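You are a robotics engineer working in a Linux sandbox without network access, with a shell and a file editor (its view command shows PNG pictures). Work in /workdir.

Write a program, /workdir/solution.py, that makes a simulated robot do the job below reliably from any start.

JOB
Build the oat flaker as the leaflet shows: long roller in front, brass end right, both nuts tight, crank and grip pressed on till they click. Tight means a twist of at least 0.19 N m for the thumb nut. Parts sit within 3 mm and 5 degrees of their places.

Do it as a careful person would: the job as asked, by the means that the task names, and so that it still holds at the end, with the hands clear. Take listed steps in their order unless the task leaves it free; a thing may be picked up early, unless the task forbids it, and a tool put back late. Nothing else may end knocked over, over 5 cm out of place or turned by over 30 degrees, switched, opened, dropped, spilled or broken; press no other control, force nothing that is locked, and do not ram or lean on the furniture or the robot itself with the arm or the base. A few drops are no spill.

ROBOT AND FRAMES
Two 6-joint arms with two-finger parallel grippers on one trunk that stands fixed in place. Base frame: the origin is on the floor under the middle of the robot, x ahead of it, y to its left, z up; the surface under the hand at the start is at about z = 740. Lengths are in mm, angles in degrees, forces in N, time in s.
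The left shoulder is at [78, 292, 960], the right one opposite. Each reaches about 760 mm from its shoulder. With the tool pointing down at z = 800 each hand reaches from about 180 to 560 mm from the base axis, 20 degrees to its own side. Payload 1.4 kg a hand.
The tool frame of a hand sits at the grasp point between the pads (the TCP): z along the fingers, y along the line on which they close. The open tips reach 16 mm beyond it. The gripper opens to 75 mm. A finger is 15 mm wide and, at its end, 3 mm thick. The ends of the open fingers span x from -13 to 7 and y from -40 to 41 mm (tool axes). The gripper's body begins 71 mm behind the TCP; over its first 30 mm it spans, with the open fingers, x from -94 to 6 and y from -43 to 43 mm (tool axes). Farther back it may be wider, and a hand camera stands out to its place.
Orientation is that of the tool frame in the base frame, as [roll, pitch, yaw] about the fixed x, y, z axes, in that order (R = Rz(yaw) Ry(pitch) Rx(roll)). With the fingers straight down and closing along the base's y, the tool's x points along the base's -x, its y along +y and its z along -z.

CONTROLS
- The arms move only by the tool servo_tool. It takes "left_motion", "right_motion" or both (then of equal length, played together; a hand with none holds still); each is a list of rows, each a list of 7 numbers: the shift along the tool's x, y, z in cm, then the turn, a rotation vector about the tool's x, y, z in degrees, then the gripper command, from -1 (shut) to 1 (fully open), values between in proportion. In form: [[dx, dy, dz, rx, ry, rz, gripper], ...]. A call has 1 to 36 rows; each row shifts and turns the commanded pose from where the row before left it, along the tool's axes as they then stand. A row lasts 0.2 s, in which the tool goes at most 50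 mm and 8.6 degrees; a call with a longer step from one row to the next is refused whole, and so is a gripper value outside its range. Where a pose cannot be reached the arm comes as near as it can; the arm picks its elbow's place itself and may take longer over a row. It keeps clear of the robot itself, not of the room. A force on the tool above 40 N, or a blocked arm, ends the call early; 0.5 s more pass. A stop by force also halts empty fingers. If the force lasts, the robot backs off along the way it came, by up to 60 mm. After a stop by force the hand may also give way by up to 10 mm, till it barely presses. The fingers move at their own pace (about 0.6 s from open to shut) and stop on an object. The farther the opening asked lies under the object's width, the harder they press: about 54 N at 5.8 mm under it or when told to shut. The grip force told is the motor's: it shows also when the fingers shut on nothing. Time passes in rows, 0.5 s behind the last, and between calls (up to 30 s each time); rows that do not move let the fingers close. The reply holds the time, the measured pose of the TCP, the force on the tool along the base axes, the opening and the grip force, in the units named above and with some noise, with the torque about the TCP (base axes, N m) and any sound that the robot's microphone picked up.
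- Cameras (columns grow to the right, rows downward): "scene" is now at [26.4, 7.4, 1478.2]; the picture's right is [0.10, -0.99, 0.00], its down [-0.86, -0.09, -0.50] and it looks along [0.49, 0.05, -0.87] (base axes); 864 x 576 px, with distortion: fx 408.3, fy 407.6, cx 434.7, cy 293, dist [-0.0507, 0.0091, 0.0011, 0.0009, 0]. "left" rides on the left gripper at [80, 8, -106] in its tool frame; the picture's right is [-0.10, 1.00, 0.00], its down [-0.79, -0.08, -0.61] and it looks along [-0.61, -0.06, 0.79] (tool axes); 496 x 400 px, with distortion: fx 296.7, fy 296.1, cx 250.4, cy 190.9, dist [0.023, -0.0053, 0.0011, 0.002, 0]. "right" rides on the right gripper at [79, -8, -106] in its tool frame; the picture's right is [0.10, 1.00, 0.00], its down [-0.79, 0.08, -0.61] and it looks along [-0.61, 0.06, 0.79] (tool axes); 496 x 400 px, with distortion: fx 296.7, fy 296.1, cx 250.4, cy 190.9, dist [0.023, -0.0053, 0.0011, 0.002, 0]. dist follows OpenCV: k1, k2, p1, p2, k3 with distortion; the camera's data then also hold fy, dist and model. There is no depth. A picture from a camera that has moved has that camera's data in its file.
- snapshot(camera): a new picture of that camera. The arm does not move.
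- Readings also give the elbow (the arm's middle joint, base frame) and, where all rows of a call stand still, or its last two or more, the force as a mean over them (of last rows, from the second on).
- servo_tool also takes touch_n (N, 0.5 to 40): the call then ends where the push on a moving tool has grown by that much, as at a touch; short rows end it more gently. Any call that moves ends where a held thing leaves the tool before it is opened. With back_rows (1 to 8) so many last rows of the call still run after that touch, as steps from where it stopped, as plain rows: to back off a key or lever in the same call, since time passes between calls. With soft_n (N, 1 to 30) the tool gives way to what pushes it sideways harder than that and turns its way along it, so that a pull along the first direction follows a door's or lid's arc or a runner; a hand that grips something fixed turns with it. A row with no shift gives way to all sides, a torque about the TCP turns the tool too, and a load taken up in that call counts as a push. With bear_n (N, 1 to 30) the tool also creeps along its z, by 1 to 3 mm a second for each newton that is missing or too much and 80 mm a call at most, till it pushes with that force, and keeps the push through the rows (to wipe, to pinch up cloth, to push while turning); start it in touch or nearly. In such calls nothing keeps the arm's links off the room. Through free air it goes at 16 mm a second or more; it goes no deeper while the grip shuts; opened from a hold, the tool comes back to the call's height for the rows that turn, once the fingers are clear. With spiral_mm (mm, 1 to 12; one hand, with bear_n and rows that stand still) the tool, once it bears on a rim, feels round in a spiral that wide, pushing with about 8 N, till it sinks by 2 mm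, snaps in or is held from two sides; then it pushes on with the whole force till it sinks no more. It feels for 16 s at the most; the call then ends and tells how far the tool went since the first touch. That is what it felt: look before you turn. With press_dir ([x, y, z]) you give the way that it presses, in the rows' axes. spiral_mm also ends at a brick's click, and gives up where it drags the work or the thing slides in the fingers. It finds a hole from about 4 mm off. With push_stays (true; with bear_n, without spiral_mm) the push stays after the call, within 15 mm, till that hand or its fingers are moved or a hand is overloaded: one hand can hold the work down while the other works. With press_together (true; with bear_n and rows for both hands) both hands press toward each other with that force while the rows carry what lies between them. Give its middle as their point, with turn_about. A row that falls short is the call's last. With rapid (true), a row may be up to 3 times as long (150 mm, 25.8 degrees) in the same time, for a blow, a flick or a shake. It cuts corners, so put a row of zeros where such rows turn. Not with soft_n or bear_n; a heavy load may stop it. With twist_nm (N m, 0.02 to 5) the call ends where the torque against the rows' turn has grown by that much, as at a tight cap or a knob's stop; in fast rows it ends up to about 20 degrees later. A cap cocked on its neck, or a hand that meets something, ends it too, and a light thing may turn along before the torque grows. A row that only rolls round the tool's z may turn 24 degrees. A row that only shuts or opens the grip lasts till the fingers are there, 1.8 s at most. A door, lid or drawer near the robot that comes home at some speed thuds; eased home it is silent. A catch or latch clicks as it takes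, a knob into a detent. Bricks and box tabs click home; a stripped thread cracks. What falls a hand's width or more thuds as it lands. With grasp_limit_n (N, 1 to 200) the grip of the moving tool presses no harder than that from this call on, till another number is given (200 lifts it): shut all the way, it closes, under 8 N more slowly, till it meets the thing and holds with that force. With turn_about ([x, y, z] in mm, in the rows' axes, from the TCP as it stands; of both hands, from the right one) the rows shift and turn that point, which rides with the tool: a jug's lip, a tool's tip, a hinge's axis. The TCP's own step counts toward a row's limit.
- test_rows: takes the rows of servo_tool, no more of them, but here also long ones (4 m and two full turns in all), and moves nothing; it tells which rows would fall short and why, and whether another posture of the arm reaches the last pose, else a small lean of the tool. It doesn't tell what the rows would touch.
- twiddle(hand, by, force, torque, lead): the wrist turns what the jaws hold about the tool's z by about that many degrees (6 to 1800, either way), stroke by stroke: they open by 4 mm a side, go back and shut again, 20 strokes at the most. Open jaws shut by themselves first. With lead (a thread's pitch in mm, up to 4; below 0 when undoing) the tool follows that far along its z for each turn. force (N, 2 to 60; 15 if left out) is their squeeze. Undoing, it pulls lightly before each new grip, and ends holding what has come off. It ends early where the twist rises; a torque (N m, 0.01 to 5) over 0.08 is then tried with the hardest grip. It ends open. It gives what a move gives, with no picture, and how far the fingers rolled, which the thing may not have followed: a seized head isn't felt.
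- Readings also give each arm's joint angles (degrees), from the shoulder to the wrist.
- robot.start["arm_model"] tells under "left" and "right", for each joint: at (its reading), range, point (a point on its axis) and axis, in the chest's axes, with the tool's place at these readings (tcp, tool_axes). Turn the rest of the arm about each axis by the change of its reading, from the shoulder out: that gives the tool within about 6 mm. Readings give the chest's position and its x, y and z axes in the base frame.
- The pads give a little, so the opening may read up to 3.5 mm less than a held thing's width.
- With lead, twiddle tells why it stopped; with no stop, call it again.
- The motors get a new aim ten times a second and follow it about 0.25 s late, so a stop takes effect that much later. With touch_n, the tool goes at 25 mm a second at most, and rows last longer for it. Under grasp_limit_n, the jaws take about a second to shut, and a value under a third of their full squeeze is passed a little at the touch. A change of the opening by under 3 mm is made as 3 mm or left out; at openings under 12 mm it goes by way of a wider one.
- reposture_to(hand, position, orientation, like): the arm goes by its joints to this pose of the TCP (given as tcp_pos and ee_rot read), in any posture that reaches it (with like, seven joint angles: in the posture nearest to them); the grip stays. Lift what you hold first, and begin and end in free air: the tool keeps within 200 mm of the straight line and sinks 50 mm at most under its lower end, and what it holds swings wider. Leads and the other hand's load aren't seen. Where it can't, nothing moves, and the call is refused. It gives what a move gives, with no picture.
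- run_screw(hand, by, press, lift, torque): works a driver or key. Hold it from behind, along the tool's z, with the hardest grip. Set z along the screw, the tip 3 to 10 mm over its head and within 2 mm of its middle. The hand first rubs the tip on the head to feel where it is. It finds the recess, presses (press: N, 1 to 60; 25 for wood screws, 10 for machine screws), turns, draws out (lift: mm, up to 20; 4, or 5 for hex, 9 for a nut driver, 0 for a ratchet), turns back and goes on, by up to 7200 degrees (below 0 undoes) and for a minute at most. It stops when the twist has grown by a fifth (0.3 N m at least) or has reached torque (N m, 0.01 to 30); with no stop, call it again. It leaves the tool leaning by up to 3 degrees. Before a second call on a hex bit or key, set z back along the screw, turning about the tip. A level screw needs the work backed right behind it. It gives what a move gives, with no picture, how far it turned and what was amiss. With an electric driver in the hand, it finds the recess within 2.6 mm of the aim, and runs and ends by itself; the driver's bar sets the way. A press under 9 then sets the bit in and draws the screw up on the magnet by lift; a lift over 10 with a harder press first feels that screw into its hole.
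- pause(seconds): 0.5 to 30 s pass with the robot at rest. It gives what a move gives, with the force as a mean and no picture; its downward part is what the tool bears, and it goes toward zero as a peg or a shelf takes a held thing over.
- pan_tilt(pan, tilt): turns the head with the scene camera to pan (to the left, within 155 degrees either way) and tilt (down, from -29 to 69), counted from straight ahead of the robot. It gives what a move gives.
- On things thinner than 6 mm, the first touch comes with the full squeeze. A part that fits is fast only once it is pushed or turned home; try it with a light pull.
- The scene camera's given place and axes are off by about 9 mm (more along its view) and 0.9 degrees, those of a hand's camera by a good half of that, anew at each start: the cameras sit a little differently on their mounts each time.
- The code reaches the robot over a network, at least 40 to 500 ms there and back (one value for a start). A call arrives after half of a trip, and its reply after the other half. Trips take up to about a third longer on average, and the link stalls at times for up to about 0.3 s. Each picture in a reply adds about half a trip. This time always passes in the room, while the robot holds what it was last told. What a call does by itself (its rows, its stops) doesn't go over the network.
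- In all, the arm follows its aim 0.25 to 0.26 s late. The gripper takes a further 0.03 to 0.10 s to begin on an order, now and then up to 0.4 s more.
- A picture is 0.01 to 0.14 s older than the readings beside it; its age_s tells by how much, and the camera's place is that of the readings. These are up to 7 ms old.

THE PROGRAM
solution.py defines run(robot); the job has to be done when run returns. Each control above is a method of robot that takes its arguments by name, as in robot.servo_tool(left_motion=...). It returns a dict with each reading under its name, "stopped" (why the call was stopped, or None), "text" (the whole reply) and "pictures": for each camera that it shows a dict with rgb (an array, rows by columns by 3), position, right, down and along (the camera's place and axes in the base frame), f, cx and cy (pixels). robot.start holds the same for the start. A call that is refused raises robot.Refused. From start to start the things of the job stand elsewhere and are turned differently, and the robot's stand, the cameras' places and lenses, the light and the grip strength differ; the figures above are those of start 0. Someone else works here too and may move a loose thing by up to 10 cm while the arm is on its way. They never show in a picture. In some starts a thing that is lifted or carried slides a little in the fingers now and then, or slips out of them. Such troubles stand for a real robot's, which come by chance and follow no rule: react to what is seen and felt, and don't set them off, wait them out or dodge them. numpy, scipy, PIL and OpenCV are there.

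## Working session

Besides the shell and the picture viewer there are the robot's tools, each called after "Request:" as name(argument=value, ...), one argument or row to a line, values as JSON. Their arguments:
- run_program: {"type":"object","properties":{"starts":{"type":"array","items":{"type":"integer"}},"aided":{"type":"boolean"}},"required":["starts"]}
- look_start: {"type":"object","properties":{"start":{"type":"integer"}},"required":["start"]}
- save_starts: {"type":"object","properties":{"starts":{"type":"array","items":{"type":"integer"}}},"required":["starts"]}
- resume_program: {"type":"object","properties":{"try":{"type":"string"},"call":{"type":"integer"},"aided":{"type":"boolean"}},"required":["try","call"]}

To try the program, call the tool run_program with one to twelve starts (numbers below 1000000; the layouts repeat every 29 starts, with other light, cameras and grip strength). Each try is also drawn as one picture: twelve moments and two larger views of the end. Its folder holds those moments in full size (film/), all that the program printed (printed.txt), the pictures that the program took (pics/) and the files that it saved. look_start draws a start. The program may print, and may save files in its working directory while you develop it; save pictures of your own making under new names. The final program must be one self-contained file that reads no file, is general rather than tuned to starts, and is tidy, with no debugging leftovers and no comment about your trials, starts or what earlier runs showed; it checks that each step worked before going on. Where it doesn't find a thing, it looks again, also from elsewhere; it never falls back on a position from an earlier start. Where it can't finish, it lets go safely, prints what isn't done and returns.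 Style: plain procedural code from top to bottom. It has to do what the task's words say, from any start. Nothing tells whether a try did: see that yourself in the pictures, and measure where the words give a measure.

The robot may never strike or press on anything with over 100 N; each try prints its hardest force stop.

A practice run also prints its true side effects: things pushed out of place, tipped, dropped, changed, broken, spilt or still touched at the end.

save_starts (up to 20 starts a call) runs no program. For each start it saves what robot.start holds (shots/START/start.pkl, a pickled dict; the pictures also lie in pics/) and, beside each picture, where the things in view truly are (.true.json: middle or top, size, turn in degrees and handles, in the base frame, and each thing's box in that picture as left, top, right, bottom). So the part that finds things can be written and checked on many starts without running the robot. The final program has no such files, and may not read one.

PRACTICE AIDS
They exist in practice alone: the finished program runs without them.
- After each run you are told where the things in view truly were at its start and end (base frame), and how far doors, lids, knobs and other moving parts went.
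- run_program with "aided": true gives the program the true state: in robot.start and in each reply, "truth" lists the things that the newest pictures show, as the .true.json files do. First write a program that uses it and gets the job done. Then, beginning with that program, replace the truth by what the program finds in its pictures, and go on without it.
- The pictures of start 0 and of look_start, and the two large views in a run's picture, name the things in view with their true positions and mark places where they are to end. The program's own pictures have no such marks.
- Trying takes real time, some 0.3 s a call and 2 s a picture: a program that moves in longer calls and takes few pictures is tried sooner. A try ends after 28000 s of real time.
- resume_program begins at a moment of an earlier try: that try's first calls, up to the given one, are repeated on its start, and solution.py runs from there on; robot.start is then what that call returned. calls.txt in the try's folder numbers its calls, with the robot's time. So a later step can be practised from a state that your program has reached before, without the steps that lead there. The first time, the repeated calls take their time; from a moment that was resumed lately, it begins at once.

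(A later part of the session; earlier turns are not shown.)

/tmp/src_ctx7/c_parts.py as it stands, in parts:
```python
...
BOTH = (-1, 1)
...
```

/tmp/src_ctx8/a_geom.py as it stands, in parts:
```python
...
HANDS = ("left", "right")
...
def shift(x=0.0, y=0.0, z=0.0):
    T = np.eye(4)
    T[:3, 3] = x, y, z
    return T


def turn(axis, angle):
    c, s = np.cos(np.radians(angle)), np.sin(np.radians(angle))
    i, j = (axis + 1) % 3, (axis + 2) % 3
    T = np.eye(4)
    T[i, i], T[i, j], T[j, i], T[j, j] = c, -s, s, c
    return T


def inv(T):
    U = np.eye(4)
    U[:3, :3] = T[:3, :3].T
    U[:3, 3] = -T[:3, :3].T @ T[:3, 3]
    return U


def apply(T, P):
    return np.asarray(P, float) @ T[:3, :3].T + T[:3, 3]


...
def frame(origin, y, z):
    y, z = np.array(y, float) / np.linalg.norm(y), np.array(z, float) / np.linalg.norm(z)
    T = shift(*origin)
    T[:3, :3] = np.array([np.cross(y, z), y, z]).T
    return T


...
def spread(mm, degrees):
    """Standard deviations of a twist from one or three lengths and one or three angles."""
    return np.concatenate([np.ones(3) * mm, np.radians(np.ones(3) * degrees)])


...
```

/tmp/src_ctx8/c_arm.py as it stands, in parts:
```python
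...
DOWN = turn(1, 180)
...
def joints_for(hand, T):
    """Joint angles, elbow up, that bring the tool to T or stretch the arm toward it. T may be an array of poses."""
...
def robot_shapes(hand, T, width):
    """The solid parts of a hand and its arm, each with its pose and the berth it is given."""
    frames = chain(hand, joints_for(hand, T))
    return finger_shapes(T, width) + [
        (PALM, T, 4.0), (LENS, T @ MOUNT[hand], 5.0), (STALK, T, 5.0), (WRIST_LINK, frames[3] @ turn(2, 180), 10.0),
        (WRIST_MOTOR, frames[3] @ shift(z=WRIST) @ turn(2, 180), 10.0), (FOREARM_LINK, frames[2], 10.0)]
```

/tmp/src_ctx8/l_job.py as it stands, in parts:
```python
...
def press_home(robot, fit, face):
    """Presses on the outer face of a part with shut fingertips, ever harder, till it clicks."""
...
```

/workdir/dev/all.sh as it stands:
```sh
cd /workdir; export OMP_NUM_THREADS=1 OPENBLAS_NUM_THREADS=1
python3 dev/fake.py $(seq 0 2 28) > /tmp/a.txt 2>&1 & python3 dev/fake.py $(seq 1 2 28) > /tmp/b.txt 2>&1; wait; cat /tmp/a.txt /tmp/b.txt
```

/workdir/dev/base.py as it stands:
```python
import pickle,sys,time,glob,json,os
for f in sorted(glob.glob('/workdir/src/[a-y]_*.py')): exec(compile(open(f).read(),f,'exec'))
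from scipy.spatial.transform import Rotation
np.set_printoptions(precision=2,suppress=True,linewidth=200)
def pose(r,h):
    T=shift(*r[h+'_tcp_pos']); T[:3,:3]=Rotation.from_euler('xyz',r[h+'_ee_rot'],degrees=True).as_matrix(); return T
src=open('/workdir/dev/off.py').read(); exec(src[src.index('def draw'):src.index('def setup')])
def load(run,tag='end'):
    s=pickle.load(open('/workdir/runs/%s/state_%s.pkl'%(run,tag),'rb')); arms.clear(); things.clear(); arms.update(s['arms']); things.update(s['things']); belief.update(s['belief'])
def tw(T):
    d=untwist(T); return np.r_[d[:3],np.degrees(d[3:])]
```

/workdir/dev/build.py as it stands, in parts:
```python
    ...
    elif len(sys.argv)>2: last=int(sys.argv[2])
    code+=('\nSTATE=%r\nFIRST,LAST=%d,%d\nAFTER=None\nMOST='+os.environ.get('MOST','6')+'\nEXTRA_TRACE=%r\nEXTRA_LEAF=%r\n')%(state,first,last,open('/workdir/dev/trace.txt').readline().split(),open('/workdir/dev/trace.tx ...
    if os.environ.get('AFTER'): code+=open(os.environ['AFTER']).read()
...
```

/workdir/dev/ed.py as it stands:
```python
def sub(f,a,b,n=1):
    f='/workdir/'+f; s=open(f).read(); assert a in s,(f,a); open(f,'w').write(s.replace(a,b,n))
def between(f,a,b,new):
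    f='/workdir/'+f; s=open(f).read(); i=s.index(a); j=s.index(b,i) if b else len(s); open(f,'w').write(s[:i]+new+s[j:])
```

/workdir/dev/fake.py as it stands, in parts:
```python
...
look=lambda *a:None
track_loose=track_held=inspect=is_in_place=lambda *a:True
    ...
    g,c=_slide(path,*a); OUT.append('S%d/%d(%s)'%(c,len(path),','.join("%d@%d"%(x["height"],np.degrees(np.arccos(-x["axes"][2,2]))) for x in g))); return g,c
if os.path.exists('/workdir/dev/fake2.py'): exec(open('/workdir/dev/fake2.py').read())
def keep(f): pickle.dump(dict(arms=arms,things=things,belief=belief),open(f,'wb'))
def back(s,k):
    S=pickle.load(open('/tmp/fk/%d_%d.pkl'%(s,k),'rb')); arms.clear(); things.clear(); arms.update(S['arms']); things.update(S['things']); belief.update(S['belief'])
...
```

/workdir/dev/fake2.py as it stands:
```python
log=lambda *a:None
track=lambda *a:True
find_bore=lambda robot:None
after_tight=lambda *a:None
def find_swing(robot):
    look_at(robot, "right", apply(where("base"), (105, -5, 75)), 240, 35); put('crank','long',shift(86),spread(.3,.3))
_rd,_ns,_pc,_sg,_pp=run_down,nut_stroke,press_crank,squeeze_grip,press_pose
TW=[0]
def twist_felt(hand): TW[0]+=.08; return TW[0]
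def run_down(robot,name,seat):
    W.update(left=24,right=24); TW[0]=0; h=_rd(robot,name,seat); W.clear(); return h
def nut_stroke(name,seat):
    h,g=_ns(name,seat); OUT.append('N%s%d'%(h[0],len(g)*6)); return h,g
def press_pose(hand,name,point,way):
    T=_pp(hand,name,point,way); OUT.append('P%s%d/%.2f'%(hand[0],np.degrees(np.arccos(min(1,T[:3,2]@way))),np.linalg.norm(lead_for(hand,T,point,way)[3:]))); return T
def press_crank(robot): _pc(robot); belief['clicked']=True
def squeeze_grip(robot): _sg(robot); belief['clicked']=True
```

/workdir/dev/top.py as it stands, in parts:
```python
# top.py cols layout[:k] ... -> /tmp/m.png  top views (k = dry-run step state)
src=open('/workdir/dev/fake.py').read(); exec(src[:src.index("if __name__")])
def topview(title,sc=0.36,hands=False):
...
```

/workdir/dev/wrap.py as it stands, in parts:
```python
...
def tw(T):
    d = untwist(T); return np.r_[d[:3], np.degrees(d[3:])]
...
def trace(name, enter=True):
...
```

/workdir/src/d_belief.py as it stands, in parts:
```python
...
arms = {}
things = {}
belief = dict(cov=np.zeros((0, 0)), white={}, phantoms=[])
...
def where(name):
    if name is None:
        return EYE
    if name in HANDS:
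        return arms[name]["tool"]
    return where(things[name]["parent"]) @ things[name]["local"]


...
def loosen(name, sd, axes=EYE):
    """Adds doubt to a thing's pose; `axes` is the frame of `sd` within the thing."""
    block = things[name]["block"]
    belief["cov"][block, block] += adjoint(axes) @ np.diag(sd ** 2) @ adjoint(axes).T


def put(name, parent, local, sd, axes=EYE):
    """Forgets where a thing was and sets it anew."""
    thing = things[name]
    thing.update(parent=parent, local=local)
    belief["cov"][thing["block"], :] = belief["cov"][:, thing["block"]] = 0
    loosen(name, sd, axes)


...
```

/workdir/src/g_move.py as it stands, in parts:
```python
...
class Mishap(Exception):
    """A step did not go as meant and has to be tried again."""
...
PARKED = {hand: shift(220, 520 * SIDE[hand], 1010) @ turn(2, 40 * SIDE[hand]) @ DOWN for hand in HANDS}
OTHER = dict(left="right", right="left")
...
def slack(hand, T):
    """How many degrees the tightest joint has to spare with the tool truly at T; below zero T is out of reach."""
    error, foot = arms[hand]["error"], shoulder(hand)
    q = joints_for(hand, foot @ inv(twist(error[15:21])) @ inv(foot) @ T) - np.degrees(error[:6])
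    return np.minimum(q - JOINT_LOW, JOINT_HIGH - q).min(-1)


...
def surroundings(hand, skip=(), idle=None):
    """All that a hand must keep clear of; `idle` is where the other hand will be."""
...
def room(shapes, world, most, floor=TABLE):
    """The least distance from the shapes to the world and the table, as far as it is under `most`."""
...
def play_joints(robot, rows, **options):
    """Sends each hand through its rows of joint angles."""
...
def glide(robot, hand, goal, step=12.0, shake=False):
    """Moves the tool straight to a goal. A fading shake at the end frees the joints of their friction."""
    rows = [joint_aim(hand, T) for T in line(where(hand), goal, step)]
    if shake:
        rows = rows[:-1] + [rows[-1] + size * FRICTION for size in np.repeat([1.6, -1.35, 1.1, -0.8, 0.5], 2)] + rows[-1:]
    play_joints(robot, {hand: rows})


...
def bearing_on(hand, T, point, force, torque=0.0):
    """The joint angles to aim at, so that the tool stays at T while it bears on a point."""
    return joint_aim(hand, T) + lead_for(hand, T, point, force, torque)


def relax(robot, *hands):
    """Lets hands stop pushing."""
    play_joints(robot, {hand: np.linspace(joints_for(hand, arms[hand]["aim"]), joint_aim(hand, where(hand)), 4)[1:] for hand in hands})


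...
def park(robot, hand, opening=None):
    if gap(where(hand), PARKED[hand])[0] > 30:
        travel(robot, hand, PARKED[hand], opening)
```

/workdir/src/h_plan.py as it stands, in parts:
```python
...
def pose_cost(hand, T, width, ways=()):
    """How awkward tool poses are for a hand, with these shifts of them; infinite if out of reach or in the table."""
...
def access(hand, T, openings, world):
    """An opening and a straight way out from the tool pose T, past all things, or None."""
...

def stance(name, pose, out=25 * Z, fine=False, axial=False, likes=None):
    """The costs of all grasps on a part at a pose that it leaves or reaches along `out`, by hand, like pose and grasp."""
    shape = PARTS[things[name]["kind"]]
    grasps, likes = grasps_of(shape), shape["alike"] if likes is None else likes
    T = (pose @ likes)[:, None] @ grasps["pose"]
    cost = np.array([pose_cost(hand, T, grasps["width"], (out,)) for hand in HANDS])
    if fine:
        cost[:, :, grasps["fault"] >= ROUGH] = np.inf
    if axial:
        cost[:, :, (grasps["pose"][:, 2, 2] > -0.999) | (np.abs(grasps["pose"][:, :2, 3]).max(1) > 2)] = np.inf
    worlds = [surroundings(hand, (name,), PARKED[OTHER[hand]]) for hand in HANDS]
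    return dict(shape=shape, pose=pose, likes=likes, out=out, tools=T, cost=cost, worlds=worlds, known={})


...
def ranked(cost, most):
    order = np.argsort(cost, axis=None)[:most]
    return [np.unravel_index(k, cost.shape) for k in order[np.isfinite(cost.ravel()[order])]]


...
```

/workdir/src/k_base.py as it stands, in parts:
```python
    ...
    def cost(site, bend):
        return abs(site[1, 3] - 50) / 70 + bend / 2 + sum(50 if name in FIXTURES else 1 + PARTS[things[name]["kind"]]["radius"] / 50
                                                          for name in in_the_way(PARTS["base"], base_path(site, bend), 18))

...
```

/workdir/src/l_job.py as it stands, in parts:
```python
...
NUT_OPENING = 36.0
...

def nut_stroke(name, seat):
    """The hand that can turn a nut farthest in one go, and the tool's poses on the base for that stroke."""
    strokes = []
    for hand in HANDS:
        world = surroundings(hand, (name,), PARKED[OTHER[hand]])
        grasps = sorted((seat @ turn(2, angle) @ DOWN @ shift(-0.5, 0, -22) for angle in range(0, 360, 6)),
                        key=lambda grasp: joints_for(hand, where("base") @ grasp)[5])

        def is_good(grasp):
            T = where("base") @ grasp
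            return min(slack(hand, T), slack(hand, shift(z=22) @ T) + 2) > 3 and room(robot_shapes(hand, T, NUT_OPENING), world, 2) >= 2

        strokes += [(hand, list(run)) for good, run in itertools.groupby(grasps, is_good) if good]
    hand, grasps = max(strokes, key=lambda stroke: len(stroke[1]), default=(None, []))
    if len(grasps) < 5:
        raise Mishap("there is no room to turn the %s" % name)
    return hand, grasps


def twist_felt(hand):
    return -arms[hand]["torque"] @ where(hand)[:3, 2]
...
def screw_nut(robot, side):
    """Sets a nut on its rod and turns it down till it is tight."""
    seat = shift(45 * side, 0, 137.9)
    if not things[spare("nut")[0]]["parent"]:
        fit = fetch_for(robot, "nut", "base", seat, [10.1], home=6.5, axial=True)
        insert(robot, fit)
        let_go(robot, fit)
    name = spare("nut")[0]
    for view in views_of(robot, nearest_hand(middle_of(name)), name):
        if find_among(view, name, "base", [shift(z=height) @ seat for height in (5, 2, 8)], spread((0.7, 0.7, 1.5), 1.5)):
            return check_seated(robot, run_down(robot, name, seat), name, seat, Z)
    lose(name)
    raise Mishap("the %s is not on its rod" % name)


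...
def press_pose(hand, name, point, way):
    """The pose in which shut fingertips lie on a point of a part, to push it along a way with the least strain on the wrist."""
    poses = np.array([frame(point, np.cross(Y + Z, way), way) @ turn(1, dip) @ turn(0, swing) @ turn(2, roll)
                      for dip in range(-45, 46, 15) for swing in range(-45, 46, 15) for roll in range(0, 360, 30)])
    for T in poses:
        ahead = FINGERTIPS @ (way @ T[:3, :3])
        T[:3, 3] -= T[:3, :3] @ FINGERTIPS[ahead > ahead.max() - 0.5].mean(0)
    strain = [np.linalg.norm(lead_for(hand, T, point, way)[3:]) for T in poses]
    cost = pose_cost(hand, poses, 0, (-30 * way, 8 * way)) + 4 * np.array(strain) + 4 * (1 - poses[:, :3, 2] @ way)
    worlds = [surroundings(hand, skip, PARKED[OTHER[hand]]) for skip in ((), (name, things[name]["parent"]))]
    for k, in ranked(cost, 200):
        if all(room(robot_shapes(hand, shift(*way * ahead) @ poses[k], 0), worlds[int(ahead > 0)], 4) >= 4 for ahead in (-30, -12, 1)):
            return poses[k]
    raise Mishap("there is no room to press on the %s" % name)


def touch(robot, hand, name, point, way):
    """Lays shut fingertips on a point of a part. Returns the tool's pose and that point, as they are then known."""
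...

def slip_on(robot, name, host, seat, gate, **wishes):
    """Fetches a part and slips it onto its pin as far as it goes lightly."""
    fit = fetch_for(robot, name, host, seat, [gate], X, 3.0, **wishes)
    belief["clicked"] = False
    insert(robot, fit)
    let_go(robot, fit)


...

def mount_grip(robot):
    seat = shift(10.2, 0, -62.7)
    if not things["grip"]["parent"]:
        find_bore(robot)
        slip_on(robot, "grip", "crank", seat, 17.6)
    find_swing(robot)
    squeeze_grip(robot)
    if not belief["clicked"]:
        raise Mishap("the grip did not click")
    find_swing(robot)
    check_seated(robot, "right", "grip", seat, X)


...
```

```bash
cd /workdir; export OMP_NUM_THREADS=1 OPENBLAS_NUM_THREADS=1
cat > /tmp/d1.py <<'E'
__name__='x'
exec(open('/workdir/dev/fake.py').read())
back(0,99)
print(where('base')[:3,3])
world = surroundings("right", (), PARKED["left"])
names=[n for n,t in things.items() if t['kind'] and t['found']]
for sw in (0,30,60,90):
  put('crank','long',shift(86)@turn(0,sw),spread(.3,.3))
  print('swing',sw,tw(inv(where('base'))@where('grip'))[:3])
  world = surroundings("right", (), PARKED["left"])
  for side in BOTH:
    for angle in range(0,360,10):
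        g=frame((29, 0, -62.7), side * X, -Z) @ turn(1, angle) @ shift(1.5, 0, -7); T=where('crank')@g
        c=pose_cost('right',T,75)
        if np.isfinite(c):
            print(side,angle,'z',T[:3,2],'cost %.1f'%c,'slack %.0f'%slack('right',T),[round(float(room([s],world,20)),1) for s in robot_shapes('right',T,75)], access('right',T,(75,70),world))
E
python3 /tmp/d1.py
```

```text
[405. 100. 740.]
swing 0 [ 96.2 -18.6  37.5]
-1 0 z [-0.  0. -1.] cost 0.4 slack 28 [-3.2, 9.3, -2.7, 20.0, 20.0, 20.0, 20.0, 20.0] None
-1 10 z [-0.17  0.   -0.98] cost 0.7 slack 13 [-2.7, 9.3, -1.6, 20.0, 20.0, 20.0, 16.5, 20.0] None
-1 310 z [ 0.77 -0.   -0.64] cost 1.0 slack 41 [-3.0, 9.3, 5.0, 20.0, 20.0, 20.0, 20.0, 20.0] None
-1 320 z [ 0.64 -0.   -0.77] cost 0.5 slack 48 [-3.7, 9.3, 5.0, 20.0, 20.0, 20.0, 20.0, 20.0] None
-1 330 z [ 0.5  -0.   -0.87] cost 0.3 slack 57 [-3.7, 9.3, 5.0, 20.0, 20.0, 20.0, 20.0, 20.0] None
-1 340 z [ 0.34 -0.   -0.94] cost 0.2 slack 55 [-3.5, 9.3, 1.1, 20.0, 20.0, 20.0, 20.0, 20.0] None
-1 350 z [ 0.17 -0.   -0.98] cost 0.3 slack 42 [-2.5, 9.3, -1.6, 20.0, 20.0, 20.0, 20.0, 20.0] None
swing 30 [96.2  12.75 45.9 ]
-1 0 z [ 0.5  -0.   -0.87] cost 0.2 slack 64 [-3.6, 9.3, -2.7, 20.0, 20.0, 20.0, 20.0, 20.0] None
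-1 10 z [ 0.34 -0.   -0.94] cost 0.3 slack 50 [-3.6, 9.3, -1.6, 20.0, 20.0, 20.0, 20.0, 20.0] None
-1 20 z [ 0.17 -0.   -0.98] cost 0.3 slack 36 [-2.5, 9.3, 2.4, 20.0, 20.0, 20.0, 20.0, 20.0] None
-1 30 z [-0. -0. -1.] cost 0.5 slack 21 [-6.7, 9.3, 5.0, 20.0, 20.0, 20.0, 20.0, 20.0] None
-1 330 z [ 0.87 -0.   -0.5 ] cost 2.4 slack 39 [-4.5, 9.3, 5.0, 5.0, 20.0, 20.0, 20.0, 20.0] None
-1 340 z [ 0.77 -0.   -0.64] cost 0.9 slack 46 [-5.4, 9.3, 1.1, 20.0, 20.0, 20.0, 20.0, 20.0] None
-1 350 z [ 0.64 -0.   -0.77] cost 0.5 slack 54 [-3.8, 9.3, -1.6, 20.0, 20.0, 20.0, 20.0, 20.0] None
swing 60 [96.2  35.7  68.85]
-1 0 z [ 0.87 -0.   -0.5 ] cost 1.4 slack 43 [-3.7, 9.3, -2.7, 20.0, 20.0, 20.0, 20.0, 20.0] None
-1 10 z [ 0.77 -0.   -0.64] cost 0.9 slack 50 [-5.6, 9.3, -1.6, 20.0, 20.0, 20.0, 20.0, 20.0] None
-1 20 z [ 0.64 -0.   -0.77] cost 0.5 slack 57 [-4.0, 9.3, 2.4, 20.0, 20.0, 20.0, 20.0, 20.0] None
-1 30 z [ 0.5  -0.   -0.87] cost 0.3 slack 58 [-3.6, 9.3, 5.0, 20.0, 20.0, 20.0, 20.0, 20.0] None
-1 40 z [ 0.34 -0.   -0.94] cost 0.3 slack 44 [-3.4, 9.3, 5.0, 20.0, 20.0, 20.0, 20.0, 20.0] None
-1 50 z [ 0.17 -0.   -0.98] cost 0.4 slack 29 [-3.7, 9.3, 5.0, 20.0, 20.0, 20.0, 20.0, 20.0] None
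-1 60 z [ 0.  0. -1.] cost 0.8 slack 11 [-3.2, 9.3, 5.0, 20.0, 20.0, 20.0, 20.0, 20.0] None
swing 90 [ 96.2  44.1 100.2]
-1 10 z [ 0.98 -0.   -0.17] cost 3.4 slack 20 [-2.8, 9.3, -1.6, 4.5, 11.4, 20.0, 20.0, 20.0] None
-1 20 z [ 0.94 -0.   -0.34] cost 1.8 slack 37 [-3.8, 9.3, 2.4, 19.1, 20.0, 20.0, 20.0, 20.0] None
-1 30 z [ 0.87 -0.   -0.5 ] cost 1.4 slack 44 [-4.5, 9.3, 5.0, 20.0, 20.0, 20.0, 20.0, 20.0] None
-1 40 z [ 0.77 -0.   -0.64] cost 0.9 slack 51 [-4.6, 9.3, 5.0, 20.0, 20.0, 20.0, 20.0, 20.0] None
-1 50 z [ 0.64 -0.   -0.77] cost 0.5 slack 58 [-4.7, 9.3, 5.3, 20.0, 20.0, 20.0, 20.0, 20.0] None
-1 60 z [ 0.5  -0.   -0.87] cost 0.3 slack 52 [-3.8, 9.3, 7.7, 20.0, 20.0, 20.0, 20.0, 20.0] None
-1 70 z [ 0.34 -0.   -0.94] cost 0.3 slack 37 [0.6, 9.3, 8.0, 20.0, 20.0, 20.0, 20.0, 20.0] (70, array([-15.39,   0.  ,  42.29]))
-1 80 z [ 0.17 -0.   -0.98] cost 0.5 slack 21 [1.8, 9.3, 11.9, 20.0, 20.0, 20.0, 20.0, 20.0] (75, array([-7.81,  0.  , 44.32]))
```

```bash
cd /workdir; export OMP_NUM_THREADS=1 OPENBLAS_NUM_THREADS=1
cat > /tmp/d1.py <<'E'
__name__='x'
exec(open('/workdir/dev/fake.py').read())
back(0,99)
for sw in (-10,0,10,20):
  put('crank','long',shift(86)@turn(0,sw),spread(.3,.3))
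  print('swing',sw,tw(inv(where('base'))@where('grip'))[:3])
  world = surroundings("right", (), PARKED["left"])
  for side in (-1,):
    for angle in range(290,345,5):
      for x,z in ((-1.5,10),(-3.3,13),(3,13)):
        g=frame((29, 0, -62.7), side * X, -Z) @ turn(1, angle) @ shift(-x, 0, -z); T=where('crank')@g
        c=pose_cost('right',T,75)
        r=[round(float(room([s],world,20)),1) for s in robot_shapes('right',T,75)]
        if min(r)>-2: print(side,angle,x,z,'z',T[:3,2],'cost %.1f'%c,'slack %.0f'%slack('right',T),r, access('right',T,(75,70),world))
E
python3 /tmp/d1.py; ls runs | tail -12; grep -h -i "SWING\|==== STEP 1[45]" runs/020*/log.txt | head -30
```

```text
swing -10 [ 96.2  -29.49  38.45]
swing 0 [ 96.2 -18.6  37.5]
swing 10 [96.2  -7.71 38.45]
swing 20 [96.2   2.84 41.28]
016_start0
017_start0
018_start0
019_start0
020_start0
020_start1
020_start12
020_start20
020_start22
020_start23
020_start6
020_start9
 598  1516 ==== STEP 14 crank
 678  1674 ==== STEP 14 crank
 698  1720 ==== STEP 14 crank
 716  1760 ==== STEP 15 grip
 753  1856 ==== STEP 15 grip
 766  1881 ==== STEP 15 grip
 601  1414 ==== STEP 14 crank
 662  1552 find_swing 
 664  1556  SWING 0.7007868733144407 [ 86.4 -18.2 100.8   1.5   1.   -0.1]
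 682  1593 find_swing 
 686  1607 ==== STEP 14 crank
 696  1632 ==== STEP 14 crank
 707  1660 ==== STEP 15 grip
 718  1682 ==== STEP 15 grip
 729  1703 ==== STEP 15 grip
 571  1528 ==== STEP 14 crank
 629  1684 find_swing 
 631  1687  SWING 0.7279291725172105 [ 85.7 -18.2  99.5   0.8   0.7  -0.4]
 651  1733 find_swing 
 655  1748 ==== STEP 14 crank
 750  1961 ==== STEP 14 crank
 827  2135 ==== STEP 15 grip
 922  2347 ==== STEP 15 grip
1017  2562 ==== STEP 15 grip
```

```bash
cd /workdir; export OMP_NUM_THREADS=1 OPENBLAS_NUM_THREADS=1
sed -i 's/if min(r)>-2: //; s/for sw in (-10,0,10,20)/for sw in (0,)/' /tmp/d1.py; python3 /tmp/d1.py; grep -h "SWING" runs/020*/log.txt | head -30
```

```text
swing 0 [ 96.2 -18.6  37.5]
-1 290 -1.5 10 z [ 0.94 -0.   -0.34] cost inf slack 30 [-2.5, 9.3, 5.0, -30.8, -11.2, 1.0, 20.0, 20.0] None
-1 290 -3.3 13 z [ 0.94 -0.   -0.34] cost inf slack 30 [-3.2, 9.3, 6.3, -31.4, -11.9, -0.8, 18.7, 20.0] None
-1 290 3 13 z [ 0.94 -0.   -0.34] cost inf slack 30 [-3.1, 9.3, 6.1, -25.5, -6.0, 2.0, 20.0, 20.0] None
-1 295 -1.5 10 z [ 0.91 -0.   -0.42] cost inf slack 32 [-3.2, 9.3, 5.0, -16.5, 1.3, 13.4, 20.0, 20.0] None
-1 295 -3.3 13 z [ 0.91 -0.   -0.42] cost inf slack 31 [-3.6, 9.3, 5.0, -16.9, 0.9, 12.2, 20.0, 20.0] None
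-1 295 3 13 z [ 0.91 -0.   -0.42] cost inf slack 32 [-3.7, 9.3, 5.0, -11.2, 6.6, 20.0, 20.0, 20.0] None
-1 300 -1.5 10 z [ 0.87 -0.   -0.5 ] cost inf slack 34 [-3.1, 9.3, 5.0, -1.9, 14.0, 20.0, 20.0, 20.0] None
-1 300 -3.3 13 z [ 0.87 -0.   -0.5 ] cost inf slack 34 [-3.0, 9.3, 5.0, -2.0, 13.9, 20.0, 20.0, 20.0] None
-1 300 3 13 z [ 0.87 -0.   -0.5 ] cost 2.5 slack 34 [-2.9, 9.3, 5.0, 3.5, 19.4, 20.0, 20.0, 20.0] None
-1 305 -1.5 10 z [ 0.82 -0.   -0.57] cost 1.8 slack 37 [-3.8, 9.3, 5.0, 12.9, 20.0, 20.0, 20.0, 20.0] None
-1 305 -3.3 13 z [ 0.82 -0.   -0.57] cost 1.7 slack 37 [-3.6, 9.3, 5.0, 13.2, 20.0, 20.0, 20.0, 20.0] None
-1 305 3 13 z [ 0.82 -0.   -0.57] cost 1.5 slack 37 [-3.5, 9.3, 5.0, 18.3, 20.0, 20.0, 20.0, 20.0] None
-1 310 -1.5 10 z [ 0.77 -0.   -0.64] cost 1.0 slack 40 [-3.8, 9.3, 5.0, 20.0, 20.0, 20.0, 20.0, 20.0] None
-1 310 -3.3 13 z [ 0.77 -0.   -0.64] cost 1.0 slack 40 [-3.3, 9.3, 5.0, 20.0, 20.0, 20.0, 20.0, 20.0] None
-1 310 3 13 z [ 0.77 -0.   -0.64] cost 1.0 slack 40 [-3.5, 9.3, 5.0, 20.0, 20.0, 20.0, 20.0, 20.0] None
-1 315 -1.5 10 z [ 0.71 -0.   -0.71] cost 0.7 slack 44 [-4.4, 9.3, 5.0, 20.0, 20.0, 20.0, 20.0, 20.0] None
-1 315 -3.3 13 z [ 0.71 -0.   -0.71] cost 0.7 slack 43 [-3.7, 9.3, 5.0, 20.0, 20.0, 20.0, 20.0, 20.0] None
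-1 315 3 13 z [ 0.71 -0.   -0.71] cost 0.7 slack 44 [-3.8, 9.3, 5.0, 20.0, 20.0, 20.0, 20.0, 20.0] None
-1 320 -1.5 10 z [ 0.64 -0.   -0.77] cost 0.5 slack 48 [-3.9, 9.3, 5.0, 20.0, 20.0, 20.0, 20.0, 20.0] None
-1 320 -3.3 13 z [ 0.64 -0.   -0.77] cost 0.5 slack 47 [-4.7, 9.3, 5.0, 20.0, 20.0, 20.0, 20.0, 20.0] None
-1 320 3 13 z [ 0.64 -0.   -0.77] cost 0.5 slack 48 [-4.7, 9.3, 5.0, 20.0, 20.0, 20.0, 20.0, 20.0] None
-1 325 -1.5 10 z [ 0.57 -0.   -0.82] cost 0.3 slack 52 [-5.6, 9.3, 5.0, 20.0, 20.0, 20.0, 20.0, 20.0] None
-1 325 -3.3 13 z [ 0.57 -0.   -0.82] cost 0.3 slack 51 [-4.5, 9.3, 5.0, 20.0, 20.0, 20.0, 20.0, 20.0] None
-1 325 3 13 z [ 0.57 -0.   -0.82] cost 0.3 slack 52 [-4.6, 9.3, 5.0, 20.0, 20.0, 20.0, 20.0, 20.0] None
-1 330 -1.5 10 z [ 0.5  -0.   -0.87] cost 0.3 slack 56 [-4.6, 9.3, 5.0, 20.0, 20.0, 20.0, 20.0, 20.0] None
-1 330 -3.3 13 z [ 0.5  -0.   -0.87] cost 0.3 slack 56 [-5.6, 9.3, 5.0, 20.0, 20.0, 20.0, 20.0, 20.0] None
-1 330 3 13 z [ 0.5  -0.   -0.87] cost 0.3 slack 57 [-5.5, 9.3, 5.0, 20.0, 20.0, 20.0, 20.0, 20.0] None
-1 335 -1.5 10 z [ 0.42 -0.   -0.91] cost 0.2 slack 60 [-3.7, 9.3, 5.0, 20.0, 20.0, 20.0, 20.0, 20.0] None
-1 335 -3.3 13 z [ 0.42 -0.   -0.91] cost 0.2 slack 60 [-3.8, 9.3, 5.0, 20.0, 20.0, 20.0, 20.0, 20.0] None
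-1 335 3 13 z [ 0.42 -0.   -0.91] cost 0.2 slack 59 [-3.6, 9.3, 5.0, 20.0, 20.0, 20.0, 20.0, 20.0] None
-1 340 -1.5 10 z [ 0.34 -0.   -0.94] cost 0.2 slack 54 [-3.7, 9.3, 4.1, 20.0, 20.0, 20.0, 20.0, 20.0] None
-1 340 -3.3 13 z [ 0.34 -0.   -0.94] cost 0.2 slack 54 [-3.5, 9.3, 5.0, 20.0, 20.0, 20.0, 20.0, 20.0] None
-1 340 3 13 z [ 0.34 -0.   -0.94] cost 0.2 slack 53 [-3.4, 9.3, 5.0, 20.0, 20.0, 20.0, 20.0, 20.0] None
 664  1556  SWING 0.7007868733144407 [ 86.4 -18.2 100.8   1.5   1.   -0.1]
 631  1687  SWING 0.7279291725172105 [ 85.7 -18.2  99.5   0.8   0.7  -0.4]
```

```bash
cd /workdir; export OMP_NUM_THREADS=1 OPENBLAS_NUM_THREADS=1
cat > /tmp/d1.py <<'E'
__name__='x'
exec(open('/workdir/dev/fake.py').read())
back(0,99)
for sw in (-6,0,6,15):
  put('crank','long',shift(86)@turn(0,sw),spread(.3,.3))
  print('swing',sw,tw(inv(where('base'))@where('grip'))[:3])
  world = surroundings("right", (), PARKED["left"])
  for lean in (-12,-8,-4,0,4,8,12):
    for angle in range(290,345,5):
      for x,z in ((-1.5,10),(-3.3,13)):
        g=frame((32, 0, -62.7), -X, -Z) @ turn(1, angle) @turn(0,lean)@ shift(-x, 0, -z); T=where('crank')@g
        c=pose_cost('right',T,75)
        r=[round(float(room([s],world,20)),1) for s in robot_shapes('right',T,75)]
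        if min(r)>0: print(lean,angle,x,z,'z',T[:3,2],'cost %.1f'%c,'slack %.0f'%slack('right',T),r, access('right',T,(75,70),world))
E
python3 /tmp/d1.py
```

```text
swing -6 [ 96.2  -25.15  37.84]
-12 300 -1.5 10 z [ 0.79  0.21 -0.57] cost 1.8 slack 26 [1.7, 10.2, 20.0, 13.9, 20.0, 20.0, 20.0, 20.0] (75, array([-35.61,  -9.36,  25.87]))
-12 300 -3.3 13 z [ 0.79  0.21 -0.57] cost 1.8 slack 26 [2.5, 10.7, 20.0, 14.2, 20.0, 20.0, 20.0, 20.0] (75, array([-19.59,  -8.32,  39.65]))
-12 305 -1.5 10 z [ 0.74  0.21 -0.64] cost 1.1 slack 29 [0.1, 10.2, 20.0, 20.0, 20.0, 20.0, 20.0, 20.0] None
-12 305 -3.3 13 z [ 0.74  0.21 -0.64] cost 1.1 slack 29 [1.5, 10.6, 20.0, 20.0, 20.0, 20.0, 20.0, 20.0] (75, array([-33.22,  -9.36,  28.88]))
-8 295 -1.5 10 z [ 0.85  0.14 -0.51] cost inf slack 27 [2.8, 11.1, 16.7, 1.2, 15.3, 20.0, 20.0, 20.0] (75, array([-21.78,  -5.45,  39.  ]))
-8 295 -3.3 13 z [ 0.85  0.14 -0.51] cost inf slack 26 [3.3, 11.1, 17.1, 1.1, 15.3, 20.0, 20.0, 20.0] (75, array([-21.78,  -5.45,  39.  ]))
-8 300 -1.5 10 z [ 0.8   0.14 -0.58] cost 1.6 slack 29 [2.2, 11.1, 16.6, 15.9, 20.0, 20.0, 20.0, 20.0] (75, array([-36.05,  -6.26,  26.19]))
-8 300 -3.3 13 z [ 0.8   0.14 -0.58] cost 1.6 slack 29 [2.7, 11.1, 17.0, 16.2, 20.0, 20.0, 20.0, 20.0] (75, array([-20.06,  -5.58,  39.9 ]))
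-8 305 -3.3 13 z [ 0.75  0.14 -0.65] cost 1.0 slack 32 [1.8, 11.1, 17.1, 20.0, 20.0, 20.0, 20.0, 20.0] (75, array([-33.63,  -6.26,  29.24]))
-4 295 -1.5 10 z [ 0.86  0.07 -0.51] cost inf slack 30 [0.2, 11.6, 12.5, 1.4, 16.3, 20.0, 20.0, 20.0] (70, array([-22.06,  -2.73,  39.12]))
-4 295 -3.3 13 z [ 0.86  0.07 -0.51] cost inf slack 29 [0.5, 11.6, 12.7, 1.4, 16.2, 20.0, 20.0, 20.0] (70, array([-22.06,  -2.73,  39.12]))
-4 300 -1.5 10 z [ 0.81  0.07 -0.59] cost 1.6 slack 32 [0.2, 11.6, 12.5, 16.3, 20.0, 20.0, 20.0, 20.0] (70, array([-36.32,  -3.14,  26.39]))
-4 300 -3.3 13 z [ 0.81  0.07 -0.59] cost 1.6 slack 32 [0.4, 11.6, 12.7, 16.6, 20.0, 20.0, 20.0, 20.0] (70, array([-20.34,  -2.8 ,  40.05]))
-4 305 -1.5 10 z [ 0.75  0.07 -0.65] cost 1.0 slack 36 [0.2, 11.6, 12.5, 20.0, 20.0, 20.0, 20.0, 20.0] None
-4 305 -3.3 13 z [ 0.75  0.07 -0.65] cost 1.0 slack 35 [0.4, 11.6, 12.7, 20.0, 20.0, 20.0, 20.0, 20.0] None
-4 310 -3.3 13 z [ 0.69  0.07 -0.72] cost 0.7 slack 39 [0.4, 11.6, 12.6, 20.0, 20.0, 20.0, 20.0, 20.0] None
swing 0 [ 96.2 -18.6  37.5]
-12 305 -1.5 10 z [ 0.8   0.21 -0.56] cost 2.0 slack 27 [0.1, 10.2, 20.0, 10.7, 20.0, 20.0, 20.0, 20.0] None
-12 305 -3.3 13 z [ 0.8   0.21 -0.56] cost 2.0 slack 26 [1.5, 10.6, 20.0, 10.9, 20.0, 20.0, 20.0, 20.0] (75, array([-36.06,  -9.36,  25.25]))
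-8 305 -3.3 13 z [ 0.81  0.14 -0.57] cost 1.8 slack 29 [1.8, 11.1, 17.2, 12.9, 20.0, 20.0, 20.0, 20.0] (75, array([-36.5 ,  -6.26,  25.56]))
-4 305 -1.5 10 z [ 0.82  0.07 -0.57] cost 1.8 slack 33 [0.2, 11.6, 12.5, 13.0, 20.0, 20.0, 20.0, 20.0] None
-4 305 -3.3 13 z [ 0.82  0.07 -0.57] cost 1.8 slack 32 [0.4, 11.6, 12.8, 13.2, 20.0, 20.0, 20.0, 20.0] None
-4 310 -3.3 13 z [ 0.76  0.07 -0.64] cost 1.0 slack 35 [0.4, 11.6, 12.7, 20.0, 20.0, 20.0, 20.0, 20.0] None
swing 6 [ 96.2  -12.05  37.84]
-4 310 -3.3 13 z [ 0.83  0.07 -0.56] cost 2.0 slack 33 [0.4, 11.6, 12.7, 10.5, 20.0, 20.0, 20.0, 20.0] None
swing 15 [96.2  -2.37 39.64]
```

```bash
cd /workdir; export OMP_NUM_THREADS=1 OPENBLAS_NUM_THREADS=1
python3 - <<'E'
exec(open('dev/ed.py').read())
between('src/l_job.py','def nut_stroke','def twist_felt','''def nut_stroke(name, seat):
    """The hand that can turn a nut farthest in one go, and the tool's poses on the base for that stroke."""
    strokes = []
    for hand, tilt in itertools.product(HANDS, (0, 8, 15)):
        world = surroundings(hand, (name,), PARKED[OTHER[hand]])
        grasps = sorted((seat @ shift(z=11) @ turn(2, angle) @ DOWN @ turn(1, -tilt) @ shift(0.5, 0, -11) for angle in range(0, 360, 6)),
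                        key=lambda grasp: joints_for(hand, where("base") @ grasp)[5])

        def is_good(grasp):
            T = where("base") @ grasp
            return min(slack(hand, T), slack(hand, shift(z=22) @ T) + 2) > 4 and room(robot_shapes(hand, T, NUT_OPENING), world, 2) >= 2

        runs = [list(run) for good, run in itertools.groupby(grasps, is_good) if good]
        strokes += [(len(run) - tilt / 4, hand, run) for run in runs if len(run) > 4]
    if not strokes:
        raise Mishap("there is no room to turn the %s" % name)
    return max(strokes, key=lambda stroke: stroke[0])[1:]


''')
sub('src/l_job.py','home=6.5, axial=True)','home=6.5)')
sub('src/h_plan.py','''    if axial:
        cost[:, :, (grasps["pose"][:, 2, 2] > -0.999) | (np.abs(grasps["pose"][:, :2, 3]).max(1) > 2)] = np.inf
''','')
sub('src/h_plan.py','fine=False, axial=False, likes=None','fine=False, likes=None')
between('src/l_job.py','def press_crank','def slip_on','''def press_home(robot, name, end):
    """Holds the work down with the left hand and presses on the end of a part with the right, ever harder, till it clicks."""
    down, along = where("base")[:3, :3] @ (0.34, 0, -0.94), -where("base")[:3, 0]
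    rest, spot = touch(robot, "left", "deck", apply(where("base"), (-25, -38, 137.9)), down)
    T, point = touch(robot, "right", name, apply(where(name), end * X), along)
    play_joints(robot, {"left": [bearing_on("left", rest, spot, force * down) for force in range(3, 25, 3)]})
    log("BRACED", arms["left"]["force"], tw(inv(rest) @ where("left")), "tool", inv(where("base"))[:3, :3] @ T[:3, 2] * 10)
    for force in range(4, 42, 3):
        if belief["clicked"] or -arms["right"]["force"] @ along > 34 or (where("right") - T)[:3, 3] @ along > 14:
            break
        play_joints(robot, {"right": [bearing_on("right", T, point, (force - less) * along) for less in (2, 1, 0, 0)]})
        log("PRESS", force, inv(where("base"))[:3, :3] @ (where("right") - T)[:3, 3], tw(inv(T) @ where("right"))[3:],
            inv(where("base"))[:3, :3] @ arms["right"]["force"], "left", arms["left"]["force"], belief["clicked"])
    for hand in HANDS[::-1]:
        relax(robot, hand)
        glide(robot, hand, arms[hand]["exit"], 6)
    loosen("long", spread((1, 0.1, 0.1), 0.1))
    track_loose(look(robot, "right"), "base", 2)
    park(robot, "left")


def click_on(robot, name, end):
    """Sees to it that a part that is on its pin has clicked home."""
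    find_swing(robot)
    if not belief["clicked"]:
        press_home(robot, name, end)
        find_swing(robot)
    if not belief["clicked"]:
        raise Mishap("the %s did not click" % name)


''')
sub('src/l_job.py','''    find_swing(robot)
    if not belief["clicked"]:
        press_crank(robot)
        find_swing(robot)
    if not belief["clicked"]:
        raise Mishap("the crank did not click")
''','''    click_on(robot, "crank", 15.4)
''')
between('src/l_job.py','def squeeze_grip','def mount_grip','')
sub('src/l_job.py','''    find_swing(robot)
    squeeze_grip(robot)
    if not belief["clicked"]:
        raise Mishap("the grip did not click")
    find_swing(robot)
''','''    click_on(robot, "grip", 47)
''')
sub('dev/fake2.py',"_rd,_ns,_pc,_sg,_pp=run_down,nut_stroke,press_crank,squeeze_grip,press_pose","_rd,_ns,_pc,_pp=run_down,nut_stroke,press_home,press_pose")
between('dev/fake2.py','def press_crank',None,"def press_home(robot,*a): _pc(robot,*a); belief['clicked']=True\n")
sub('dev/trace.txt','press_crank touch squeeze_grip','press_home touch')
E
grep -n "tighten" -A14 src/l_job.py | head -30; python3 dev/fake.py 0 1
```

```text
47:def tighten(robot, hand, end):
48-    """Turns a firmly held nut on, never with much more than the twist that is wanted, as far as the tool pose `end`.
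49-    Returns whether it bore that twist."""
50-    for _ in range(60):
51-        T = where(hand)
52-        if gap(T, end)[1] < 4:
53-            return False
54-        play_joints(robot, {hand: [bearing_on(hand, T, T[:3, 3], 0 * Z, 1000 * (NUT_TORQUE + 0.1) * T[:3, 2])] * 3})
55-        log("TIGHTEN", "%.2f" % twist_felt(hand), tw(inv(T) @ where(hand)), arms[hand]["force"], arms[hand]["width"])
56-        if twist_felt(hand) > NUT_TORQUE:
57-            return True
58-    return False
59-
60-
61-def run_down(robot, name, seat):
62:    """Screws a nut down, stroke by stroke, in a light grip that slips when the nut is home, and then tightens it.
63-    Returns the hand."""
64-    hand, grasps = nut_stroke(name, seat)
65-    hold, firm = dict(hand=hand, opening=NUT_OPENING, way=22 * Z), False
66-    log("STROKE", hand, len(grasps) * 6)
67-    reach_for(robot, name, hold, inv(things[name]["local"]) @ grasps[0])
68-    for _ in range(6 + 900 // len(grasps)):
69-        poses = [where("base") @ grasp for grasp in grasps]
70-        set_opening(robot, hand, 0, 200 if firm else STIR.get("clutch", 10))
71-        if not 20 < arms[hand]["width"] < 27:
72-            raise Mishap("the fingers missed the %s" % name)
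73:        if firm and tighten(robot, hand, poses[-1]):
74-            after_tight(robot, hand)
75-            draw_back(robot, hold)
76-            return hand
0 25s/6 ~bear0 ~bear0 ~nut 0 S5/5(65@48,65@48) l29 l29 l15 r29 l0 l15 l21 l59 l15 ~keep4 l15 r30 l14 Nl234 l15 Nl222 ~box0 ~grip0 l30 Pl15/0.04 Pr21/0.13 r44 Pl15/0.04 Pr29/0.43 r30 r45 l0
1 26s/7 ~bear0 ~bear0 ~grip0 ~nut 0 S7/7(65@48,65@48) l29 l29 l15 l29 l15 l30 l21 l60 l45 l45 r29 l14 Nl234 r29 Nl210 ~box0 ~lid0 r29 Pl15/0.06 Pr21/0.12 ~grip0 r44 Pl15/0.06 Pr21/0.17 r30 r29 r0
```

```bash
cd /workdir; export OMP_NUM_THREADS=1 OPENBLAS_NUM_THREADS=1
python3 - <<'E'
exec(open('dev/ed.py').read())
sub('src/l_job.py','for dip in range(-45, 46, 15) for swing in range(-45, 46, 15) for roll in range(0, 360, 30)])','for dip in range(-40, 41, 8) for swing in range(-40, 41, 8) for roll in range(0, 360, 20)])')
sub('src/l_job.py','for k, in ranked(cost, 200):\n        if all(room','for k, in ranked(cost, 500):\n        if all(room')
E
bash dev/all.sh
```

```text
0 28s/7 ~bear0 ~bear0 ~nut 0 S5/5(65@48,65@48) l29 l29 l15 r29 l0 l15 l21 l59 l15 ~keep4 l15 r30 l14 Nl234 l15 Nl222 ~box0 ~grip0 l30 Pl11/0.05 Pr17/0.12 r44 Pl11/0.05 Pr28/0.31 r30 r45 l0
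2 22s/7 ~grip0 ~nut 0 ~nut 0 S7/7(65@48,65@48) l29 l29 l30 r30 l15 l29 l21 l59 l30 l30 r30 r30 Nl222 l29 Nr228 ~box0 ~grip0 r15 Pl11/0.03 Pr15/0.02 r29 Pl11/0.03 Pr28/0.38 r60 r30 ~box0 r0
4 22s/5 ~grip0 ~nut 0 ~nut 0 S6/6(65@48,65@48) l29 l29 l29 l29 l29 ~bear2 r29 l21 l59 l45 ~keep4 l30 r30 l15 Nl228 l30 Nr222 ~box0 ~grip0 r15 Pl11/0.04 Pr17/0.08 r29 Pl11/0.04 Pr28/0.33 r30 r30 ~box0 r0
6 28s/8 ~bear0 ~bear0 ~grip0 ~nut 0 S6/6(65@48,65@48) l29 l29 l15 l30 l15 l44 l21 l60 l15 l15 r30 r29 Nl228 l15 Nl222 ~box0 r0 Pl11/0.05 Pr17/0.11 ~grip0 r45 Pl11/0.05 Pr25/0.34 r45 r30 ~box0 r29
8 27s/10 ~bear0 ~grip0 ~nut 0 ~nut 0 S16/21(85@62,65@48) S6/6(65@48,85@62) l29 l29 l15 l15 l0 l15 l21 l60 l15 ~keep4 l30 r30 l15 Nl234 r14 Nl210 ~lid0 ~grip0 r15 Pl11/0.04 Pr17/0.09 r29 Pl11/0.04 Pr28/0.31 r29 r29 r0
10 63s/48 ~bear0 ~box0 ~grip0 ~nut 0 ~nut 0 S9/9(65@48,65@48) l29 l29 l15 l29 l15 l29 l21 l61 ~keep4 l15 ~keep4 l30 r30 l15 Nl234 l14 Nl210 ~lid0 r30 Pl11/0.04 Pr17/0.09 l44 Pl11/0.04 Pr33/0.37 r29 l30 l60
12 28s/10 ~bear0 ~bear0 ~bear0 ~grip0 ~nut 0 ~nut 0 S7/7(65@48,65@48) l29 l29 l15 l14 r29 l30 l21 l60 l30 ~keep4 l30 r29 l29 Nl228 r29 Nl222 ~box0 ~grip0 ~cran0 r15 Pl11/0.04 Pr17/0.10 r44 Pl11/0.04 Pr28/0.31 ~hopp4 l30 r30 r0
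14 20s/5 ~bear0 ~bear0 ~cran0 S6/6(65@48,65@48) l29 l29 l15 r29 l0 l15 l21 l60 l15 l30 r29 l15 Nl234 l29 Nl210 ~box0 ~grip0 r29 Pl11/0.04 Pr17/0.09 r44 Pl11/0.04 Pr28/0.31 r44 r29 ~box0 r29
16 23s/7 ~bear0 ~bear0 ~bear0 ~cran0 S8/8(65@48,65@48) l29 l29 l15 l15 l15 r15 l21 l59 l15 ~keep4 l30 r29 l15 Nl234 r14 Nl210 ~box0 ~grip0 ~cran0 r15 Pl11/0.04 Pr17/0.09 r41 Pl11/0.04 Pr28/0.31 
   FAIL 16 hopper: no hopper is to be seen
18 32s/8 ~bear0 ~bear0 ~bear0 ~cran0 ~nut 0 S8/8(65@48,65@48) l29 l29 l15 l30 l15 r14 l21 l60 l15 ~keep4 l15 ~box0 ~lid0 r45 l29 Nl234 l15 Nl222 ~lid0 l15 Pl11/0.05 Pr17/0.12 ~grip0 r29 Pl11/0.05 Pr32/0.43 r59 r45 ~box0 r29
20 24s/6 ~bear0 ~box0 ~grip0 ~nut 0 ~nut 0 S6/6(65@48,65@48) l29 l29 l15 r14 l0 l29 l21 l60 l45 ~keep4 l30 r30 r29 Nl234 l14 Nl210 ~box0 ~lid0 r15 Pl11/0.04 Pr17/0.09 r21 Pl11/0.04 Pr28/0.31 r29 r29 ~box0 r29
22 24s/7 ~bear0 ~grip0 ~nut 0 S8/8(65@48,65@48) l29 l29 l14 r29 r30 l15 l21 l60 l30 l30 r29 r29 Nl228 l30 Nl222 ~box0 ~cran0 r15 Pl11/0.05 Pr17/0.12 r33 Pl11/0.05 Pr28/0.31 r59 r30 ~box0 r29
24 26s/8 ~bear0 ~cran0 ~nut 0 S4/4(65@48,65@48) l29 l29 l15 l29 l15 r0 l21 l60 l15 l44 r29 l14 Nl234 r14 Nl210 ~box0 ~grip0 r29 Pl11/0.04 Pr17/0.09 ~grip0 l45 Pl11/0.04 Pr32/0.44 r30 r29 l0
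26 20s/6 ~bear0 ~cran0 ~nut 0 S7/7(65@48,65@48) l29 l29 l15 r14 l29 l30 l21 l59 l45 l30 r30 r30 Nl228 r14 Nr222 ~box0 ~cran0 r15 Pl11/0.04 Pr17/0.08 r44 Pl11/0.04 Pr28/0.33 r30 r30 r0
28 21s/6 ~keep0 ~nut 0 ~nut 0 S7/7(65@48,65@48) l29 l29 l15 l44 l15 l30 l21 l60 l15 ~keep4 l30 r29 r30 Nl228 l15 Nl222 ~box0 ~lid0 ~cran0 r15 Pl11/0.05 Pr17/0.11 r44 Pl11/0.05 Pr28/0.31 r59 r30 l29
1 30s/8 ~bear0 ~bear0 ~grip0 ~nut 0 S7/7(65@48,65@48) l29 l29 l15 l29 l15 l30 l21 l60 l45 l45 r29 l14 Nl234 r29 Nl210 ~box0 ~lid0 r29 Pl11/0.04 Pr17/0.09 ~grip0 r44 Pl11/0.04 Pr28/0.31 r30 r29 r0
3 25s/10 ~bear0 ~bear0 ~bear0 ~grip0 ~nut 0 ~nut 0 S15/15(85@62,65@48) l29 l29 l14 r15 l15 l30 l21 l60 l15 l30 r30 l15 Nl228 r14 Nr222 ~box0 r15 Pl11/0.04 Pr17/0.08 r45 Pl11/0.04 Pr28/0.33 r30 r29 ~box0 r0
5 27s/10 ~bear0 ~bear0 ~grip0 ~nut 0 ~nut 0 S13/18(85@62,105@50) S6/6(65@48,65@48) l29 l29 r29 l29 l15 l15 l21 l60 l30 ~keep4 l30 r30 r29 Nl228 l29 Nr222 ~box0 r0 Pl11/0.04 Pr17/0.08 r29 Pl11/0.04 Pr28/0.33 r30 r29 ~box0 r29
7 28s/10 ~bear0 ~bear0 ~grip0 ~nut 0 S13/19(85@62,105@50) S7/7(65@48,85@62) l29 l29 l0 l29 l29 r30 l21 l60 l45 ~keep4 l30 r30 r29 Nl234 l29 Nl210 ~box0 r15 Pl11/0.04 Pr17/0.09 r44 Pl11/0.04 Pr28/0.31 ~hopp4 l30 r29 ~box0 r29
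9 32s/10 ~bear0 ~deck0 ~grip0 ~nut 0 ~nut 0 S6/6(65@48,65@48) l29 l29 l15 r15 r30 l29 l21 l60 l45 ~keep4 l30 r30 l15 Nl222 l29 Nr222 ~box0 r15 Pl11/0.03 Pr17/0.08 ~grip0 r44 Pl11/0.03 Pr28/0.34 r44 r30 ~box0 r0
11 28s/10 S3/3(65@48,65@48) l29 l29 l14 l29 l14 l14 l21 l60 l30 l30 r29 l15 Nl234 l29 Nl222 ~box0 ~cran0 r15 Pl11/0.04 Pr17/0.10 ~grip0 l45 Pl11/0.04 Pr28/0.31 r30 r29 ~box0 l0
13 20s/7 ~bear0 ~bear0 ~nut 0 S17/22(85@62,105@50) S6/6(65@48,65@48) l29 l29 l29 r30 l15 l29 l21 l60 l30 l45 r29 r29 Nl234 r29 Nl222 ~box0 ~grip0 r15 Pl11/0.04 Pr17/0.10 r41 Pl11/0.04 Pr28/0.31 r44 r29 r0
15 23s/6 ~bear0 ~nut 0 ~nut 0 S7/7(105@50,65@48) l29 l29 l15 r29 l15 l44 l21 l60 l30 l45 ~deck4 l30 l14 Nl234 l30 Nl222 ~box0 ~grip0 r15 Pl11/0.05 Pr17/0.12 r45 Pl11/0.05 Pr25/0.34 r29 r45 ~box0 r29
17 26s/8 ~bear0 ~cran0 ~nut 0 ~nut 0 S4/18(65@48) S8/15(105@25,85@62) S8/8(85@62,65@48) l29 l44 l14 l30 l15 r30 l21 l59 l45 ~keep4 l30 r30 l14 Nl234 r14 Nl210 ~box0 ~hopp0 ~grip0 r0 Pl11/0.04 Pr25/0.22 r44 Pl11/0.04 Pr40/0.60 r30 r29 r0
19 23s/4 ~bear4 ~nut 0 ~nut 0 S5/5(65@48,65@48) l29 r29 l29 l14 l15 r29 l21 l60 l45 ~keep4 l30 r29 l14 Nl234 l30 Nl222 ~box0 r14 Pl11/0.05 Pr17/0.12 r29 Pl11/0.05 Pr25/0.27 r29 r44 r0
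21 21s/6 ~bear0 ~grip0 ~nut 0 S6/6(65@48,65@48) l29 l29 l14 r29 l30 l0 l21 l60 l30 l30 r30 r30 Nl234 l14 Nl210 ~box0 ~cran0 r30 Pl11/0.04 Pr17/0.09 r44 Pl11/0.04 Pr28/0.31 r30 r30 l14
23 20s/6 ~bear0 ~bear0 ~grip0 ~nut 0 S8/8(65@48,65@48) l29 l29 l29 l30 l30 l15 l21 l59 l15 l30 r29 r29 Nl234 r14 Nl210 ~box0 ~cran0 r15 Pl11/0.04 Pr17/0.09 r45 Pl11/0.04 Pr28/0.31 r60 r30 r29
25 21s/4 ~bear0 ~cran0 ~nut 0 S8/8(65@48,65@48) l29 l29 l14 r30 l15 l14 l21 l60 l15 l30 r30 r30 Nl228 r29 Nl222 ~box0 ~grip0 l29 Pl11/0.05 Pr17/0.12 l45 Pl11/0.05 Pr28/0.31 r30 r29 ~box0 r29
27 29s/6 ~bear0 ~deck0 ~grip0 S6/6(65@48,65@48) l29 l29 l14 l29 l0 ~bear2 l30 l21 l45 l15 l30 r29 r30 Nl234 r14 Nl222 ~box0 ~lid0 ~cran0 r15 Pl11/0.04 Pr17/0.10 r45 Pl11/0.04 Pr28/0.31 r30 r30 ~box0 l0
```

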